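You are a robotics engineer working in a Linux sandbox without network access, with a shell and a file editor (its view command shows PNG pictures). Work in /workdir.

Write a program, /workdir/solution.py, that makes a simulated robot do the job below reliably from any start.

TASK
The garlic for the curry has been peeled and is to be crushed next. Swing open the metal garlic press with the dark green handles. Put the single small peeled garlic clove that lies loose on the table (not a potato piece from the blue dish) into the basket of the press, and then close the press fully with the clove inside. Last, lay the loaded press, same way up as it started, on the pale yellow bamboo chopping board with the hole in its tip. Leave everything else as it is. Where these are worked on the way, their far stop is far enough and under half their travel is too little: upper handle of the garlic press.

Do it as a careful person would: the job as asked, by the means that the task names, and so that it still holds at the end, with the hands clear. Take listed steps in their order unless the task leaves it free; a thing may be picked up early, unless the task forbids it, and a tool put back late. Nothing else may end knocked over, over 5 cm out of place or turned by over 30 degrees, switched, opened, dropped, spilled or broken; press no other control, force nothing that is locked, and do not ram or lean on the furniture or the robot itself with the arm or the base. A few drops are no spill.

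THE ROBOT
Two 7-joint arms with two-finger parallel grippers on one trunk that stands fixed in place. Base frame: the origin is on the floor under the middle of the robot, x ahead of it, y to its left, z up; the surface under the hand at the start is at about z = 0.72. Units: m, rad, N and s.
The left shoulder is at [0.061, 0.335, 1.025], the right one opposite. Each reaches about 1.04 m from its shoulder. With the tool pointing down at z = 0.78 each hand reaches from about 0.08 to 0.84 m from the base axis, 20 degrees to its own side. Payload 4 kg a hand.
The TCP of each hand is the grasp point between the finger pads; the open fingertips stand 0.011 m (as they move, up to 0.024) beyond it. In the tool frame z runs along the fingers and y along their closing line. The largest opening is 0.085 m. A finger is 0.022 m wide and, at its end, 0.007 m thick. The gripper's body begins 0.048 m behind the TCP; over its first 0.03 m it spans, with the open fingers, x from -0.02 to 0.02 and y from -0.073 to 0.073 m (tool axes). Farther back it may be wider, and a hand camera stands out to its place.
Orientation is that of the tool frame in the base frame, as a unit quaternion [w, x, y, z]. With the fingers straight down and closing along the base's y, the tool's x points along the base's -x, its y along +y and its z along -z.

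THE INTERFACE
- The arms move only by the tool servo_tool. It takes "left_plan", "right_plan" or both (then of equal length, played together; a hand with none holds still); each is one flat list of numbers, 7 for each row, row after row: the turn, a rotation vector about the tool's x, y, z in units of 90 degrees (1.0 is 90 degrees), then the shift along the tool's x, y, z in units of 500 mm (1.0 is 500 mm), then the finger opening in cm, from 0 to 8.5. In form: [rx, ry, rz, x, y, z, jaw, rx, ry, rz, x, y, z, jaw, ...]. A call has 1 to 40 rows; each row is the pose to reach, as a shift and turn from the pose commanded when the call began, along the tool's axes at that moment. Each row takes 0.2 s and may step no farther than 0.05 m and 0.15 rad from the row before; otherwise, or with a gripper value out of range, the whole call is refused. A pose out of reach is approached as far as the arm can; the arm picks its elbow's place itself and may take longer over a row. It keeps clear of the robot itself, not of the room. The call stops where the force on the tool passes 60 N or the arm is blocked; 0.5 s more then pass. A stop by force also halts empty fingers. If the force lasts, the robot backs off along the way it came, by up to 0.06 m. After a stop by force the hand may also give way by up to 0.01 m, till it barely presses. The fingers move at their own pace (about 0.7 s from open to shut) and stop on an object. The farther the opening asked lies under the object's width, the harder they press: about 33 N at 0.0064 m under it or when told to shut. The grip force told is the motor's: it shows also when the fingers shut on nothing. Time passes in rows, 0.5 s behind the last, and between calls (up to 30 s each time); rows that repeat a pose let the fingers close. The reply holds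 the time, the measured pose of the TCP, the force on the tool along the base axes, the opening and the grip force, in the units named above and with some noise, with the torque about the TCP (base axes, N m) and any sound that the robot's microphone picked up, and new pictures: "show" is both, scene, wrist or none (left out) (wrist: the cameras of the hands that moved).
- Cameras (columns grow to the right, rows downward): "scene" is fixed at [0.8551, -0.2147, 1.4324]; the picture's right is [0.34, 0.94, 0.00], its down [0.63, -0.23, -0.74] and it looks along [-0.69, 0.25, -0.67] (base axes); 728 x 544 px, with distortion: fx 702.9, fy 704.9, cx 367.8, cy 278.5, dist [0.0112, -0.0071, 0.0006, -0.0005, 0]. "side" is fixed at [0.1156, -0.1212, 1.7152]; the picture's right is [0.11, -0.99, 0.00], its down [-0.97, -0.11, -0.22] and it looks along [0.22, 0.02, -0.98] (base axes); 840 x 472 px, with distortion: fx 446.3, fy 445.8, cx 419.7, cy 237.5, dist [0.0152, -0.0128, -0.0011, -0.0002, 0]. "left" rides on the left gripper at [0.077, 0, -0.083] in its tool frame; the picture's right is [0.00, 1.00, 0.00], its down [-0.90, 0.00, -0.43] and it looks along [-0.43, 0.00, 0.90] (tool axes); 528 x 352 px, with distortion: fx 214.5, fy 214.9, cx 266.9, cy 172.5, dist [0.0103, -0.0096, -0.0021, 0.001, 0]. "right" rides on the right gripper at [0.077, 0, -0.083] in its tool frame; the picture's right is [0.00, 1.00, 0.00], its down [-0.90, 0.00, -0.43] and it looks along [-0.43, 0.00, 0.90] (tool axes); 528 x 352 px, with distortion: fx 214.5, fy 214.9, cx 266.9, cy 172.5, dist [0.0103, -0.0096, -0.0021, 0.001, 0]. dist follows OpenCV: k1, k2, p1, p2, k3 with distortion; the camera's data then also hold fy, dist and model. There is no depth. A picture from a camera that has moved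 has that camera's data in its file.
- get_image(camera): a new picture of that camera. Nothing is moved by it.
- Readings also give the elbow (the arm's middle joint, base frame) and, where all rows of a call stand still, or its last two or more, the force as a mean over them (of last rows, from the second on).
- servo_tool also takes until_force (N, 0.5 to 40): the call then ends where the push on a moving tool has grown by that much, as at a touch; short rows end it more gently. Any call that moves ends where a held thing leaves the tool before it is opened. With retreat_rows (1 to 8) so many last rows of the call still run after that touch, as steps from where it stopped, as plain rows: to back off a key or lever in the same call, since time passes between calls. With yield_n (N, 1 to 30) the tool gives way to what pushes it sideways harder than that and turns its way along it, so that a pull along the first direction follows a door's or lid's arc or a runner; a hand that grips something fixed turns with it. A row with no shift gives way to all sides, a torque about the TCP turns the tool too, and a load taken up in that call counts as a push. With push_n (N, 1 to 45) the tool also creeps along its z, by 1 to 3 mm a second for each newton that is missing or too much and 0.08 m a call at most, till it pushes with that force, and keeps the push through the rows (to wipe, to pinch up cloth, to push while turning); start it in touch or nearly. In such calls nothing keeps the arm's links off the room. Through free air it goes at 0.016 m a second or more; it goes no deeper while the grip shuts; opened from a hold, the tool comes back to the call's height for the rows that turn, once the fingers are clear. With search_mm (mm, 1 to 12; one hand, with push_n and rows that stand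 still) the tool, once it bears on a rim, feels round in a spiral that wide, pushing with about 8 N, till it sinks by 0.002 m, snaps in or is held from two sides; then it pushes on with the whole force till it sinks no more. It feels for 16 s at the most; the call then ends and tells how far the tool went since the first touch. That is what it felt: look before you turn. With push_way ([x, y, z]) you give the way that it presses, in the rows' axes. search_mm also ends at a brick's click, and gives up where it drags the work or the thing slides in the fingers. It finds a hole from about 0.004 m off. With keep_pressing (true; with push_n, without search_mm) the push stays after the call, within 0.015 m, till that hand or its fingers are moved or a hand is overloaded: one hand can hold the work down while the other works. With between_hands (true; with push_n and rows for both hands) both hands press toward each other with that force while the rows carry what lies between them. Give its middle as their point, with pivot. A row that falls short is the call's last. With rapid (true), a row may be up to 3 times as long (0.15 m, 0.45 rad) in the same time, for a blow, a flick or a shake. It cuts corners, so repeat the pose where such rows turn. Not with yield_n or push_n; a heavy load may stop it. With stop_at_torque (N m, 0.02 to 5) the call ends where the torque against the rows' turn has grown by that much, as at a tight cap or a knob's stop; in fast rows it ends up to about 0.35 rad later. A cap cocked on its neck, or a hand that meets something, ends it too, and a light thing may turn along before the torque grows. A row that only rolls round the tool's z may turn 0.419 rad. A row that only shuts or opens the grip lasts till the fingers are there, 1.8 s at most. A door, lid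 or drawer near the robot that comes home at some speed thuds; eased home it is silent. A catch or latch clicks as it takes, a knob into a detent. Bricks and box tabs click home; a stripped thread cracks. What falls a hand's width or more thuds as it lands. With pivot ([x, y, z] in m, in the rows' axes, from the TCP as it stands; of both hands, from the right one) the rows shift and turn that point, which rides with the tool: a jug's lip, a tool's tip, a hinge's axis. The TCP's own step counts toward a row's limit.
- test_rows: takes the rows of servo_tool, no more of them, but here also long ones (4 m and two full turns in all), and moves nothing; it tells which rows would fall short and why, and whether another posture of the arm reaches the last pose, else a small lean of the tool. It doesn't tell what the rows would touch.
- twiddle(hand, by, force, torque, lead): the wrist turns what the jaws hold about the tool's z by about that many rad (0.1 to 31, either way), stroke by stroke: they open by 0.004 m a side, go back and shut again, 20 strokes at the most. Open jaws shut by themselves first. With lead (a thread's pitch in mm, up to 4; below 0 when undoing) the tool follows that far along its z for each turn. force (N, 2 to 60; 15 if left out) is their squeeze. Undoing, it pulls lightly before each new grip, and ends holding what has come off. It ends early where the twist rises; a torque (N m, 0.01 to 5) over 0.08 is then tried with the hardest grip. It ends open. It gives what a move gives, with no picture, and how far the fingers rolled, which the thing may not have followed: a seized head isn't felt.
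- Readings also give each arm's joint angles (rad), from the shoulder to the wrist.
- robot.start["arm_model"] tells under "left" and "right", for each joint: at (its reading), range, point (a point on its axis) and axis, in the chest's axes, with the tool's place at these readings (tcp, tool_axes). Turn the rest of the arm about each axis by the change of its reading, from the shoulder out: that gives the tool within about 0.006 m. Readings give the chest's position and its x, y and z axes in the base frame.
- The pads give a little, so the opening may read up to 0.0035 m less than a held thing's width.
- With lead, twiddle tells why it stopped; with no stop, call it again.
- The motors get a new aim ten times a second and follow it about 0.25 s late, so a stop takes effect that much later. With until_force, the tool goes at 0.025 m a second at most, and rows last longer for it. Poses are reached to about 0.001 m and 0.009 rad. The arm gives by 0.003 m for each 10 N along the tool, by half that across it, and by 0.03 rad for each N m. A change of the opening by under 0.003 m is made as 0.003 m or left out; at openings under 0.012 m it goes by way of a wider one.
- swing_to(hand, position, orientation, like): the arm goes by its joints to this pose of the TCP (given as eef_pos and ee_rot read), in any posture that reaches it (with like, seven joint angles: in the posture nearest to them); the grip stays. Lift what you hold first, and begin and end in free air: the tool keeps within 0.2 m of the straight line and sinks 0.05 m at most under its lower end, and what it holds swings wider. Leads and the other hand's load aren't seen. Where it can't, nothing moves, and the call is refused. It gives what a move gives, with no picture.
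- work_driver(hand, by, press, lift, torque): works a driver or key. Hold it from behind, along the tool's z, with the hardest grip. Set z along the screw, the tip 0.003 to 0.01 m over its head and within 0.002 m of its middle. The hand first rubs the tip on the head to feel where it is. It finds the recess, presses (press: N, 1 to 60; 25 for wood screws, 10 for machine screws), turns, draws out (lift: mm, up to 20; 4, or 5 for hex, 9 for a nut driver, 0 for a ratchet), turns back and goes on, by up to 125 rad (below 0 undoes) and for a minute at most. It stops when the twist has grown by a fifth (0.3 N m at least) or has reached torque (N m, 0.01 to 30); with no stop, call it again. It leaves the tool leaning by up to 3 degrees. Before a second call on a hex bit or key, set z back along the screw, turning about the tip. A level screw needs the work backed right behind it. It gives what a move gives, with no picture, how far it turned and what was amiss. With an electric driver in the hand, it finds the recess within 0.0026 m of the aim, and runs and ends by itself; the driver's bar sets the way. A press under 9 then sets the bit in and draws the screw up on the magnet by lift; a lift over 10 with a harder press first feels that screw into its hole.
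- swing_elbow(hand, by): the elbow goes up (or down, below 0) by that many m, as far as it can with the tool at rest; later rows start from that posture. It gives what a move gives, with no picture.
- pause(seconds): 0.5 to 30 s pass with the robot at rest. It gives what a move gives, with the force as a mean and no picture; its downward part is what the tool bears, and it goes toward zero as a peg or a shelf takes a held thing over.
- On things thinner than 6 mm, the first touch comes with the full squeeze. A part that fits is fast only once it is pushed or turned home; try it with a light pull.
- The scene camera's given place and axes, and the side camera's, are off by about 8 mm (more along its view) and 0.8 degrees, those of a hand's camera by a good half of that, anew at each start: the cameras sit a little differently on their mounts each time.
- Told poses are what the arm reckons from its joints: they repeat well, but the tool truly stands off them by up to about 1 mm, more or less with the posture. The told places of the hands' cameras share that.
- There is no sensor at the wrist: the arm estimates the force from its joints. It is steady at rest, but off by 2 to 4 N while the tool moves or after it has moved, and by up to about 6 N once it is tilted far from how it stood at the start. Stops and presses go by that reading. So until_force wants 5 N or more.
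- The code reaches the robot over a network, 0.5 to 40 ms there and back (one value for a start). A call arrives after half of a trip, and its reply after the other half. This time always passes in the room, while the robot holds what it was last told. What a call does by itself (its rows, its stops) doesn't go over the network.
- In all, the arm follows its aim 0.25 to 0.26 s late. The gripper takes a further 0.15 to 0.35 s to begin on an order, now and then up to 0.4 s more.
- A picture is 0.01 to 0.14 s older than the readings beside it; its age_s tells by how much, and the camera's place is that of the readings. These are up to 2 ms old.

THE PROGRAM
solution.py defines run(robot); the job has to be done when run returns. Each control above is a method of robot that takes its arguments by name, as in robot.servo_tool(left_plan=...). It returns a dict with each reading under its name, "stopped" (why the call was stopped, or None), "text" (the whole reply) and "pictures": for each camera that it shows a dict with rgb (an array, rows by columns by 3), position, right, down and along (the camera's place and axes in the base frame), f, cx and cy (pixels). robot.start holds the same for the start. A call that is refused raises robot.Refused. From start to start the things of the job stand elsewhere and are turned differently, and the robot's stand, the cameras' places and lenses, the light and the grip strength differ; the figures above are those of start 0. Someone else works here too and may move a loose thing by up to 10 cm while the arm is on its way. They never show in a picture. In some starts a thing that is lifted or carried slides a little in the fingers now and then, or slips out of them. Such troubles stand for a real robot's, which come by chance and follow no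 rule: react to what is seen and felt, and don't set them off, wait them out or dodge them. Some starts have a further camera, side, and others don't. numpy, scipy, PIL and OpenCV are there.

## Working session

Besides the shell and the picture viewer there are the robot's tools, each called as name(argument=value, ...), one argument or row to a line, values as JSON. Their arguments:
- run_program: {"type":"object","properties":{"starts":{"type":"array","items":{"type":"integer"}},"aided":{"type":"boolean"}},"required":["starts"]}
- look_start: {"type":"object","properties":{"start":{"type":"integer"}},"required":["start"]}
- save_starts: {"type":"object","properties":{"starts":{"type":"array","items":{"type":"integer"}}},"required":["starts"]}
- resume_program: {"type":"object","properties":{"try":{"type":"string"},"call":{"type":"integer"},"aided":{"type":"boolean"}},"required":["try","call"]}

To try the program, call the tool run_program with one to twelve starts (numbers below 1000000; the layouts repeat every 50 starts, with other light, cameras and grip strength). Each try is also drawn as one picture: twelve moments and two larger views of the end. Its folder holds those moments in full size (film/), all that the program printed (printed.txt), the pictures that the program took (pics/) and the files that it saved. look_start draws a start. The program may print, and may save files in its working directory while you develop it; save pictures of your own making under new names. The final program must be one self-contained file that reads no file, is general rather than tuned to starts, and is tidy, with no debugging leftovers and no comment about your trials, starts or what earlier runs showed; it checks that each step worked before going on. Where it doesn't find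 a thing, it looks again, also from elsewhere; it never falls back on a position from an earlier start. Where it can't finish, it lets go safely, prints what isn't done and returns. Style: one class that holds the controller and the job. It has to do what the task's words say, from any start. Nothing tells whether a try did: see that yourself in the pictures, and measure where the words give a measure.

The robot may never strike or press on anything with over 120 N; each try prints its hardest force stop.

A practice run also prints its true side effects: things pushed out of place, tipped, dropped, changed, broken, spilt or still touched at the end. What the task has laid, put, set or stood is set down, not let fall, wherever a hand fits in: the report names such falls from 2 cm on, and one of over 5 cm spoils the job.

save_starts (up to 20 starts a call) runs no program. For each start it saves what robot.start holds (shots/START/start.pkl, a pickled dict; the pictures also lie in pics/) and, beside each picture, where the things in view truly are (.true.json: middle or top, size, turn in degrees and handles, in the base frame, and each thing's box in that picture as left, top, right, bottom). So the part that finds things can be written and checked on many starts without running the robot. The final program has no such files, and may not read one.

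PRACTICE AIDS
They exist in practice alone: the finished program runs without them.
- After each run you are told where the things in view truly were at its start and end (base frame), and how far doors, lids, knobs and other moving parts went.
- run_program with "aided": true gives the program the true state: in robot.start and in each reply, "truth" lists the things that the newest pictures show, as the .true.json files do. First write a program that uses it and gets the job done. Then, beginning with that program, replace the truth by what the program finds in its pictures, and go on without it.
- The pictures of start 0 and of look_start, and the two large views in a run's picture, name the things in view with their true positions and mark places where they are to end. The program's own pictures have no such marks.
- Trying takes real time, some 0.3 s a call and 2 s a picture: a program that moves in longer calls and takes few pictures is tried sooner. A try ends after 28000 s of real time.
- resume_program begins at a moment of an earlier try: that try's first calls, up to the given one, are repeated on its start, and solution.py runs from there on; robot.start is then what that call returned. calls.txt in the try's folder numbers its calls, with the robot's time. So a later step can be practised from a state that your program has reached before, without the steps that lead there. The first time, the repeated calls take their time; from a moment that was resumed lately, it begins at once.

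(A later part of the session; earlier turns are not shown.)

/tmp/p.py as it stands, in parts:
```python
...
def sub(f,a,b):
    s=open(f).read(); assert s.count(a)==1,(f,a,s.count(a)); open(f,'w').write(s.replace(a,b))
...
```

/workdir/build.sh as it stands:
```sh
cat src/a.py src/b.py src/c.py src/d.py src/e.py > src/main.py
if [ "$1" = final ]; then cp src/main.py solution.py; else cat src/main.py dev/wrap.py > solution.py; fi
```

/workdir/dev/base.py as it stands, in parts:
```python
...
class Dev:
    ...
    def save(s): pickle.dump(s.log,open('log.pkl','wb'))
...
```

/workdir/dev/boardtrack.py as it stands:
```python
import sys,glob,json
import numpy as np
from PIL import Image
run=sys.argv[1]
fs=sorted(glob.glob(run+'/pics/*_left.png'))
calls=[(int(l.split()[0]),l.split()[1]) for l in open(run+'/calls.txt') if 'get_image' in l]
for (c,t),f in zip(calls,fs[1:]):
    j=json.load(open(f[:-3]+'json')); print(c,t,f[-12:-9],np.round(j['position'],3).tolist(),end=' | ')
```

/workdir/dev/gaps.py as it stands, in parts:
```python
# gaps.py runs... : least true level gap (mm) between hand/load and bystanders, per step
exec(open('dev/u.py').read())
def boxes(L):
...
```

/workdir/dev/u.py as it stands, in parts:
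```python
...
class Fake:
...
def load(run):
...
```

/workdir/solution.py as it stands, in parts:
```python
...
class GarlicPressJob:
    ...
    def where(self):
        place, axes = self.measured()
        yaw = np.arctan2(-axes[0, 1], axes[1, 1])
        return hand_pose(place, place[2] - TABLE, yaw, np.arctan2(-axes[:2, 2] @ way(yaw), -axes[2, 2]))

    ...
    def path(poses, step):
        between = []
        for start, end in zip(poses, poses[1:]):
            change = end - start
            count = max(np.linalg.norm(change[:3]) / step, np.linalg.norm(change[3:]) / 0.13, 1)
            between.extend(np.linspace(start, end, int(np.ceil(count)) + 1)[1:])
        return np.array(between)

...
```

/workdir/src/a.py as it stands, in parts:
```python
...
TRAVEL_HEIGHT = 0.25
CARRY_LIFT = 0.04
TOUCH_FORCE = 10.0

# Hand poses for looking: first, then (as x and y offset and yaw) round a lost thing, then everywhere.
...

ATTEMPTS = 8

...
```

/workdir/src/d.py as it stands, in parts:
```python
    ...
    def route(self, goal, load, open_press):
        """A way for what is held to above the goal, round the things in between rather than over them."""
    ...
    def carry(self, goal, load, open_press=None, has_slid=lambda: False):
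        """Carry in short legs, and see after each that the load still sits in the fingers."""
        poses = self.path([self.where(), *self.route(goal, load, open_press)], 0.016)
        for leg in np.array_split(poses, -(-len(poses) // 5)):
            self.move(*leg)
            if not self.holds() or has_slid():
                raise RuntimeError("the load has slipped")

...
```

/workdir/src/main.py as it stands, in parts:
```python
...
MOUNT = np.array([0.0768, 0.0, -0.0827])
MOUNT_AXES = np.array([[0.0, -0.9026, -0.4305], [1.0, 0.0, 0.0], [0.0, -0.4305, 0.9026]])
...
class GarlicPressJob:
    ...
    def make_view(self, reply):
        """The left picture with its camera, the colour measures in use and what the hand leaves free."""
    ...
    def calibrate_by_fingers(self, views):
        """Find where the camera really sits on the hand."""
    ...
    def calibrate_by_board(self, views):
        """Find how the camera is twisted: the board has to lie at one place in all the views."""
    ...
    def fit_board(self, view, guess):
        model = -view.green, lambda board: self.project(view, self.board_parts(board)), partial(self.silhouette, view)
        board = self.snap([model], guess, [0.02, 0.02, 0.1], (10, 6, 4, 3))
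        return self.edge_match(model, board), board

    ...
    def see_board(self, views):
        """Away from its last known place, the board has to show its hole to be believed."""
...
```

View /tmp/sheet.png

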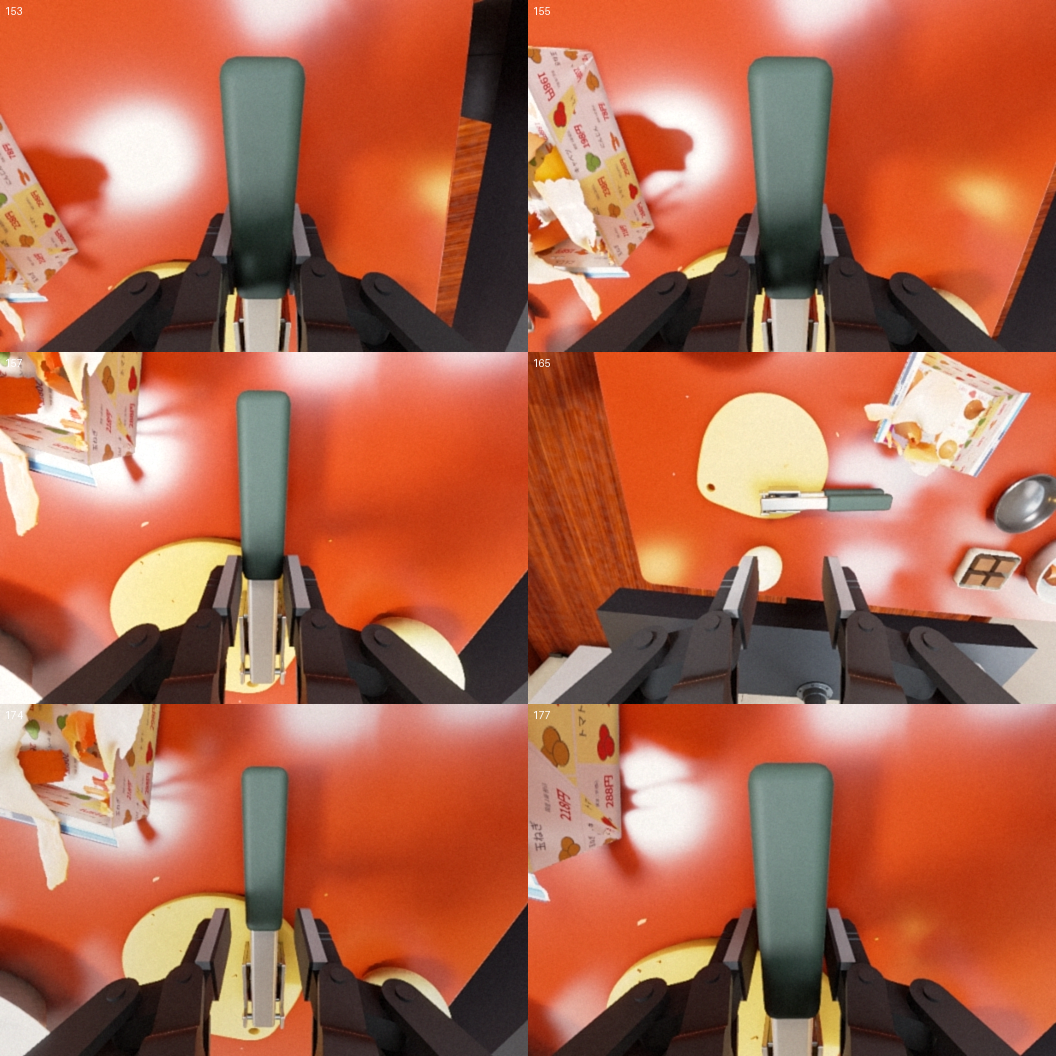

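```bash
cd /workdir && cat dev/u.py && cat > dev/t11.py <<'E'
# t11.py run pics... : board pose in recorded pictures of an unaided run
exec(open('dev/u.py').read())
import json
from PIL import Image
def reply(run,n,jaw):
    f=f'{run}/pics/{n:03d}_left'; j=json.load(open(f+'.json')); j['rgb']=np.array(Image.open(f+'.png').convert('RGB'))
    tool=np.stack([j['right'],j['down'],j['along']],1)@MOUNT_AXES.T
    return dict(pictures={'left':j},left_eef_pos=np.array(j['position'])-tool@MOUNT,left_gripper_width=jaw)
run=sys.argv[1]
j=GarlicPressJob(Fake({}))
ns=sorted(int(f[-12:-9]) for f in glob.glob(run+'/pics/*_left.png'))
views=[j.make_view(reply(run,n,0.085)) for n in ns[:5]]
j.calibrate_by_fingers(views); j.board=j.see_board(views); j.calibrate_by_board(views); print('survey',j.board.round(3))
for n in map(int,sys.argv[2:]):
    m,b=j.fit_board(j.make_view(reply(run,n,0.03)),j.board); j.board=b; print(n,round(m,2),b.round(3))
E
python3 dev/t11.py runs/044_start48 138 141 144 157 165 169 193; for s in 42 45 46; do echo; echo $s; python3 dev/boardtrack.py runs/044_start$s; done
```

```text
import sys,pickle,time,glob,json
exec(open('src/main.py').read())
np.set_printoptions(precision=1,suppress=True,linewidth=200)
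class Fake:
    def __init__(s,start): s.start=start
def T(s): 
    d={}
    for t in s.get('truth',[]): d.setdefault(t['name'],{}).update(t)
    return d
def tp(s):
    t=T(s)
    if 'upper handle of the garlic press' not in t or 'garlic press' not in t: return None
    H=t['upper handle of the garlic press']; u=np.array(H['handles'][0])-H['pivot']
    yaw=np.arctan2(u[1],u[0]) if H['now']<40 else np.arctan2(-u[1],-u[0]) if H['now']>120 else np.radians(t['garlic press']['yaw'])
    return np.array([*H['pivot'][:2],yaw,np.radians(H['now'])])
def tc(s):
    c=T(s).get('peeled garlic clove'); return None if not c else np.r_[c['centre'][:2],np.radians(c['yaw'])]
def tb(s):
    c=T(s).get('bamboo chopping board'); return None if not c or 'top' not in c else np.r_[np.array(c['top'][:2])-[.009,.002],np.radians(116)]
def err(p,t,per=2*np.pi):
    if p is None or t is None: return None
    d=p[:2]-t[:2]; return np.array([1e3*d@way(t[2]),1e3*d@way(t[2]+np.pi/2),np.degrees(wrap(p[2]-t[2],per)),*np.degrees(p[3:]-t[3:])])
def shot(n):
    s=pickle.load(open(f'shots/{n}/start.pkl','rb')); s['truth']=[]
    for f in glob.glob(f'shots/{n}/pics/*.true.json'): s['truth']+=json.load(open(f))['things']
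    return s
def load(run):
    L=pickle.load(open(f'{run}/log.pkl','rb')); mount=None
    if isinstance(L,dict): L,mount=L['log'],L['mount']
    L=[s for s in L if 'left' in s.get('pictures',{})]
    j=GarlicPressJob(Fake(L[0]))
    if mount is not None: j.mount=mount
    else:
        c=[j.make_view(s) for s in L if s['left_gripper_width']>.084][:4] or [j.make_view(shot(0))]
        j.calibrate_by_fingers(c)
    return j,L,[j.make_view(s) for s in L]
survey [0.5 0.1 2. ]
138 0.8 [0.5 0.1 2. ]
141 0.81 [0.5 0.1 2. ]
144 0.61 [0.5 0.1 2. ]
157 0.58 [0.5 0.2 2. ]
165 0.79 [0.5 0.2 2.1]
169 0.76 [0.5 0.2 2.1]
193 0.64 [0.5 0.2 2.1]

42
4 6.4 005 [0.253, 0.161, 1.083] | 7 9.8 008 [0.252, -0.088, 1.082] | 10 19.2 012 [0.546, -0.072, 1.082] | 13 22.5 015 [0.546, 0.187, 1.082] | 16 31.1 019 [0.309, -0.213, 1.053] | 19 38.0 023 [0.466, -0.142, 0.953] | 21 39.4 025 [0.467, -0.143, 0.882] | 24 42.9 029 [0.467, -0.143, 0.83] | 27 45.8 032 [0.469, -0.114, 0.871] | 29 47.6 034 [0.464, -0.088, 0.871] | 31 49.4 037 [0.43, -0.121, 0.869] | 33 50.9 039 [0.392, -0.129, 0.87] | 35 52.5 041 [0.364, -0.121, 0.87] | 42 65.0 050 [0.518, -0.046, 1.053] | 45 73.3 054 [0.356, -0.136, 0.9] | 48 76.6 058 [0.37, -0.106, 0.875] | 56 96.4 069 [0.518, -0.042, 1.053] | 59 103.4 073 [0.39, -0.066, 0.914] | 63 110.0 078 [0.293, 0.051, 0.952] | 65 111.4 080 [0.293, 0.054, 0.878] | 69 120.7 085 [0.413, 0.004, 1.052] | 78 138.9 096 [0.387, -0.072, 0.868] | 86 152.9 106 [0.52, -0.042, 1.053] | 89 160.0 110 [0.39, -0.065, 0.913] | 93 173.5 115 [0.539, 0.258, 0.825] | 96 176.8 118 [0.521, 0.224, 0.814] | 105 197.7 129 [0.518, -0.041, 1.053] | 108 204.0 132 [0.348, -0.155, 0.99] | 110 205.2 134 [0.345, -0.156, 0.94] | 118 219.8 144 [0.518, -0.041, 1.053] | 121 224.0 147 [0.566, 0.075, 1.052] | 124 228.1 150 [0.364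, -0.12, 0.953] | 126 229.4 152 [0.364, -0.122, 0.882] | 129 232.9 156 [0.365, -0.121, 0.83] | 132 236.0 159 [0.365, -0.122, 0.87] | 139 247.2 167 [0.518, -0.045, 1.053] | 142 251.5 170 [0.568, 0.077, 1.052] | 145 255.5 173 [0.364, -0.122, 0.953] | 147 256.9 175 [0.364, -0.123, 0.883] | 150 260.4 179 [0.365, -0.124, 0.83] | 153 263.6 182 [0.386, -0.106, 0.869] | 155 265.4 184 [0.431, -0.072, 0.87] | 157 267.1 186 [0.496, -0.012, 0.87] | 159 268.9 188 [0.561, 0.061, 0.871] | 160 269.0 189 [0.561, 0.061, 0.871] | 167 282.3 197 [0.599, 0.227, 1.053] | 
45
4 5.2 005 [0.253, 0.16, 1.083] | 7 8.6 008 [0.252, -0.088, 1.082] | 10 18.1 012 [0.548, -0.074, 1.082] | 13 21.4 015 [0.546, 0.186, 1.082] | 16 31.4 019 [0.334, -0.183, 1.054] | 19 38.1 023 [0.501, -0.15, 0.953] | 21 39.5 025 [0.502, -0.15, 0.883] | 24 43.1 029 [0.503, -0.15, 0.831] | 27 46.0 032 [0.49, -0.124, 0.871] | 29 47.8 034 [0.459, -0.119, 0.87] | 31 49.4 037 [0.426, -0.136, 0.87] | 33 51.0 039 [0.389, -0.136, 0.871] | 35 52.6 041 [0.363, -0.083, 0.871] | 42 65.8 050 [0.501, 0.018, 1.053] | 45 74.0 054 [0.36, -0.099, 0.9] | 48 77.4 058 [0.367, -0.067, 0.874] | 56 96.9 069 [0.502, 0.021, 1.053] | 59 104.2 073 [0.379, -0.023, 0.913] | 63 111.5 078 [0.491, -0.066, 0.953] | 65 112.8 080 [0.49, -0.069, 0.878] | 73 123.9 090 [0.377, -0.029, 0.868] | 81 136.9 099 [0.502, 0.022, 1.052] | 84 144.2 103 [0.38, -0.021, 0.913] | 88 157.7 108 [0.471, 0.322, 0.824] | 91 161.0 111 [0.461, 0.285, 0.814] | 100 181.9 122 [0.502, 0.021, 1.052] | 103 188.2 125 [0.355, -0.119, 0.988] | 105 189.4 127 [0.352, -0.121, 0.94] | 113 204.3 137 [0.502, 0.024, 1.053] | 116 209.3 140 [0.617, 0.076, 1.053] | 119 212.9 143 [0.365, -0.081, 0.953] | 121 214.3 146 [0.366, -0.082, 0.883] | 124 217.8 149 [0.364, -0.083, 0.83] | 127 220.9 152 [0.393, -0.086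, 0.87] | 134 232.0 160 [0.53, 0.016, 1.052] | 137 236.8 163 [0.619, 0.076, 1.053] | 140 240.5 167 [0.393, -0.083, 0.952] | 142 241.9 169 [0.393, -0.086, 0.883] | 145 245.4 172 [0.394, -0.086, 0.83] | 148 248.7 175 [0.422, -0.093, 0.87] | 150 250.5 177 [0.476, -0.062, 0.871] | 152 252.3 180 [0.545, -0.004, 0.869] | 154 254.1 182 [0.611, 0.061, 0.87] | 155 254.2 183 [0.611, 0.061, 0.871] | 162 267.3 191 [0.648, 0.228, 1.053] | 
46
4 10.9 005 [0.253, 0.161, 1.083] | 7 14.3 008 [0.252, -0.089, 1.084] | 10 23.8 012 [0.545, -0.074, 1.083] | 13 27.0 015 [0.546, 0.187, 1.083] | 16 35.6 019 [0.371, -0.065, 1.052] | 19 42.2 023 [0.499, 0.049, 0.952] | 21 43.6 025 [0.501, 0.049, 0.883] | 24 47.0 029 [0.501, 0.048, 0.83] | 27 50.1 032 [0.5, 0.038, 0.871] | 34 62.2 041 [0.357, -0.054, 1.052] | 37 69.0 045 [0.501, 0.04, 0.953] | 39 70.4 047 [0.502, 0.039, 0.882] | 45 80.2 055 [0.41, -0.048, 1.053] | 48 86.8 059 [0.571, 0.046, 0.953] | 50 88.1 061 [0.572, 0.045, 0.882] | 53 91.6 065 [0.572, 0.044, 0.83] | 56 94.8 068 [0.54, 0.019, 0.871] | 58 96.5 070 [0.447, -0.042, 0.87] | 60 98.3 073 [0.399, -0.063, 0.87] | 62 99.8 075 [0.363, -0.063, 0.871] | 69 112.3 084 [0.502, 0.04, 1.053] | 72 120.5 088 [0.359, -0.077, 0.9] | 75 123.8 091 [0.367, -0.047, 0.875] | 83 143.0 102 [0.501, 0.042, 1.053] | 86 150.3 106 [0.381, -0.006, 0.913] | 90 155.1 110 [0.408, -0.091, 0.953] | 92 156.5 112 [0.411, -0.096, 0.878] | 99 165.5 120 [0.379, -0.01, 0.867] | 107 178.8 130 [0.503, 0.043, 1.053] | 110 186.0 133 [0.381, -0.004, 0.912] | 114 199.4 139 [0.468, 0.343, 0.826] | 117 202.6 142 [0.46, 0.305, 0.815] | 126 223.5 152 [0.502, 0.044, 1.053] | 129 229.4 156 [0.357, -0.091, 1.016] | 131 230.6 158 [0.358, -0.092, 0.965] | 139 245.3 167 [0.502, 0.044, 1.052] | 142 250.8 170 [0.618, 0.176, 1.052] | 145 254.4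 173 [0.366, -0.068, 0.953] | 147 255.8 175 [0.366, -0.071, 0.882] | 150 259.3 179 [0.365, -0.07, 0.83] | 153 262.5 182 [0.386, -0.048, 0.869] | 155 264.3 184 [0.433, 0.01, 0.871] | 157 266.0 186 [0.477, 0.052, 0.87] | 164 276.9 194 [0.604, 0.166, 1.052] | 167 281.7 197 [0.618, 0.177, 1.053] | 170 285.2 200 [0.48, 0.049, 0.952] | 172 286.6 202 [0.478, 0.046, 0.884] | 175 290.1 205 [0.477, 0.048, 0.83] | 178 293.2 209 [0.477, 0.048, 0.871] | 185 303.9 216 [0.604, 0.163, 1.054] | 188 308.6 220 [0.618, 0.178, 1.053] | 191 312.1 223 [0.478, 0.048, 0.952] | 193 313.5 225 [0.479, 0.045, 0.883] | 196 317.0 228 [0.479, 0.046, 0.83] | 199 320.1 231 [0.479, 0.046, 0.87] | 201 321.8 233 [0.552, 0.108, 0.87] | 203 323.4 235 [0.612, 0.163, 0.871] | 204 323.4 236 [0.612, 0.163, 0.871] | 211 336.2 244 [0.648, 0.331, 1.052] | 
```

```bash
cd /workdir && sed -i 's/j.board.round(3))/j.board.round(3).tolist())/; s/b.round(3))/b.round(3).tolist())/' dev/t11.py && python3 dev/t11.py runs/044_start48 138 141 144 157 165 169 193; python3 - <<'E'
from PIL import Image, ImageDraw
items=[(42,159),(45,152),(46,32),(46,186),(46,194),(46,209)]
W=Image.new('RGB',(528*2,352*3))
for i,(s,n) in enumerate(items):
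    im=Image.open(f'runs/044_start{s}/pics/{n:03d}_left.png').convert('RGB')
    ImageDraw.Draw(im).text((5,5),f'{s}:{n}',fill='white'); W.paste(im,(528*(i%2),352*(i//2)))
W.save('/tmp/sheet.png')
E
```

```text
survey [0.474, 0.139, 2.024]
138 0.8 [0.473, 0.139, 2.027]
141 0.81 [0.474, 0.14, 2.025]
144 0.61 [0.473, 0.139, 2.028]
157 0.58 [0.477, 0.161, 2.046]
165 0.79 [0.478, 0.163, 2.094]
169 0.76 [0.478, 0.163, 2.089]
193 0.64 [0.478, 0.165, 2.104]
```

View /tmp/sheet.png

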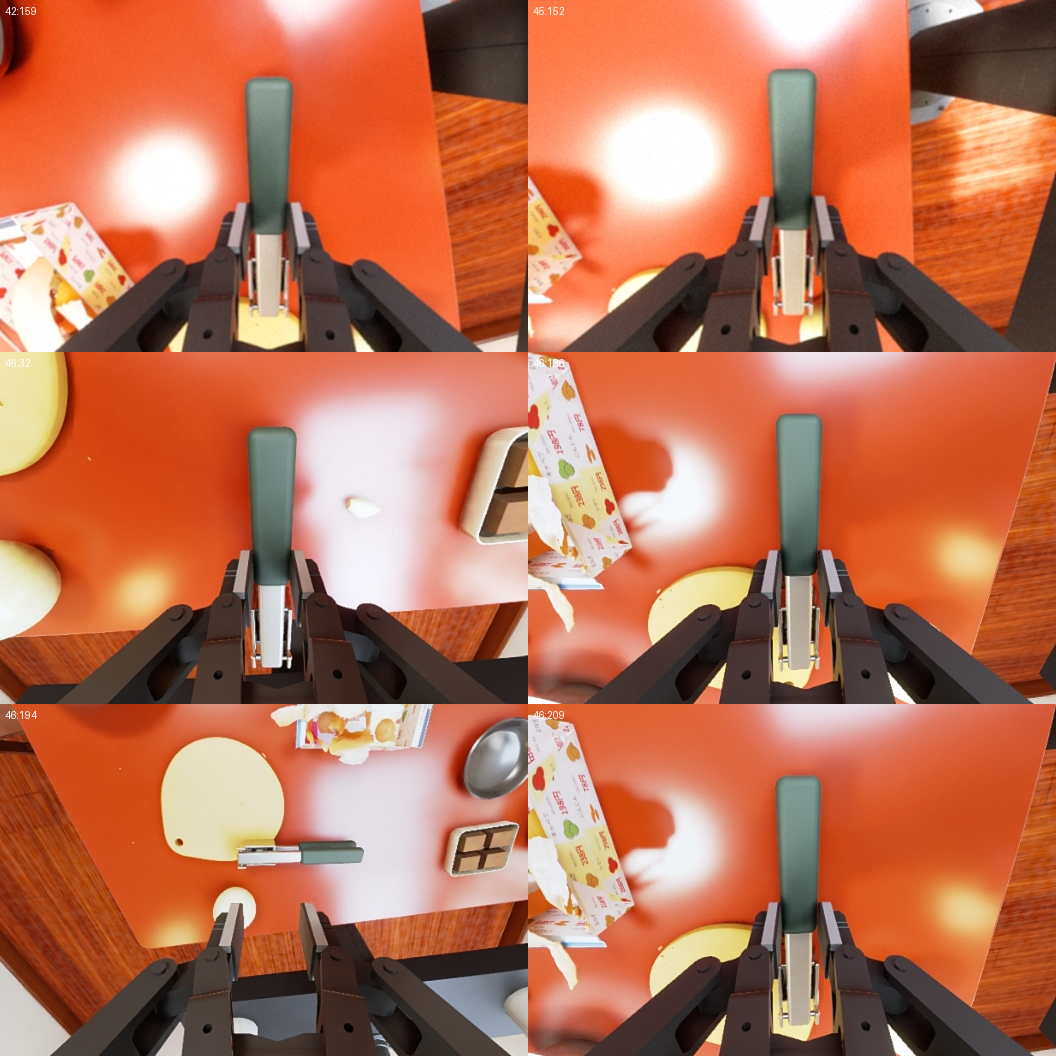

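```bash
cd /workdir && cp solution.py solution_v1_14of14.py && python3 - <<'E'
exec(open('dev/p.py').read())
sub('src/d.py','''        """Carry in short legs, and see after each that the load still sits in the fingers."""
        poses = self.path([self.where(), *self.route(goal, load, open_press)], 0.016)
        for leg in np.array_split(poses, -(-len(poses) // 5)):
''','''        """Carry in short legs and check the load after each, so that one that sags can't push things far."""
        poses = self.path([self.where(), *self.route(goal, load, open_press)], CARRY_LEG / 3)
        for leg in np.array_split(poses, -(-len(poses) // 3)):
''')
sub('src/a.py',"CARRY_LIFT = 0.04\n","CARRY_LIFT = 0.04\nCARRY_LEG = 0.039\n")
sub('src/a.py',"ATTEMPTS = 8","ATTEMPTS = 12")
E
bash build.sh final && diff solution_v1_14of14.py solution.py
```

```text
29a30
> CARRY_LEG = 0.039
75c76
< ATTEMPTS = 8
---
> ATTEMPTS = 12
785,787c786,788
<         """Carry in short legs, and see after each that the load still sits in the fingers."""
<         poses = self.path([self.where(), *self.route(goal, load, open_press)], 0.016)
<         for leg in np.array_split(poses, -(-len(poses) // 5)):
---
>         """Carry in short legs and check the load after each, so that one that sags can't push things far."""
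>         poses = self.path([self.where(), *self.route(goal, load, open_press)], CARRY_LEG / 3)
>         for leg in np.array_split(poses, -(-len(poses) // 3)):
```

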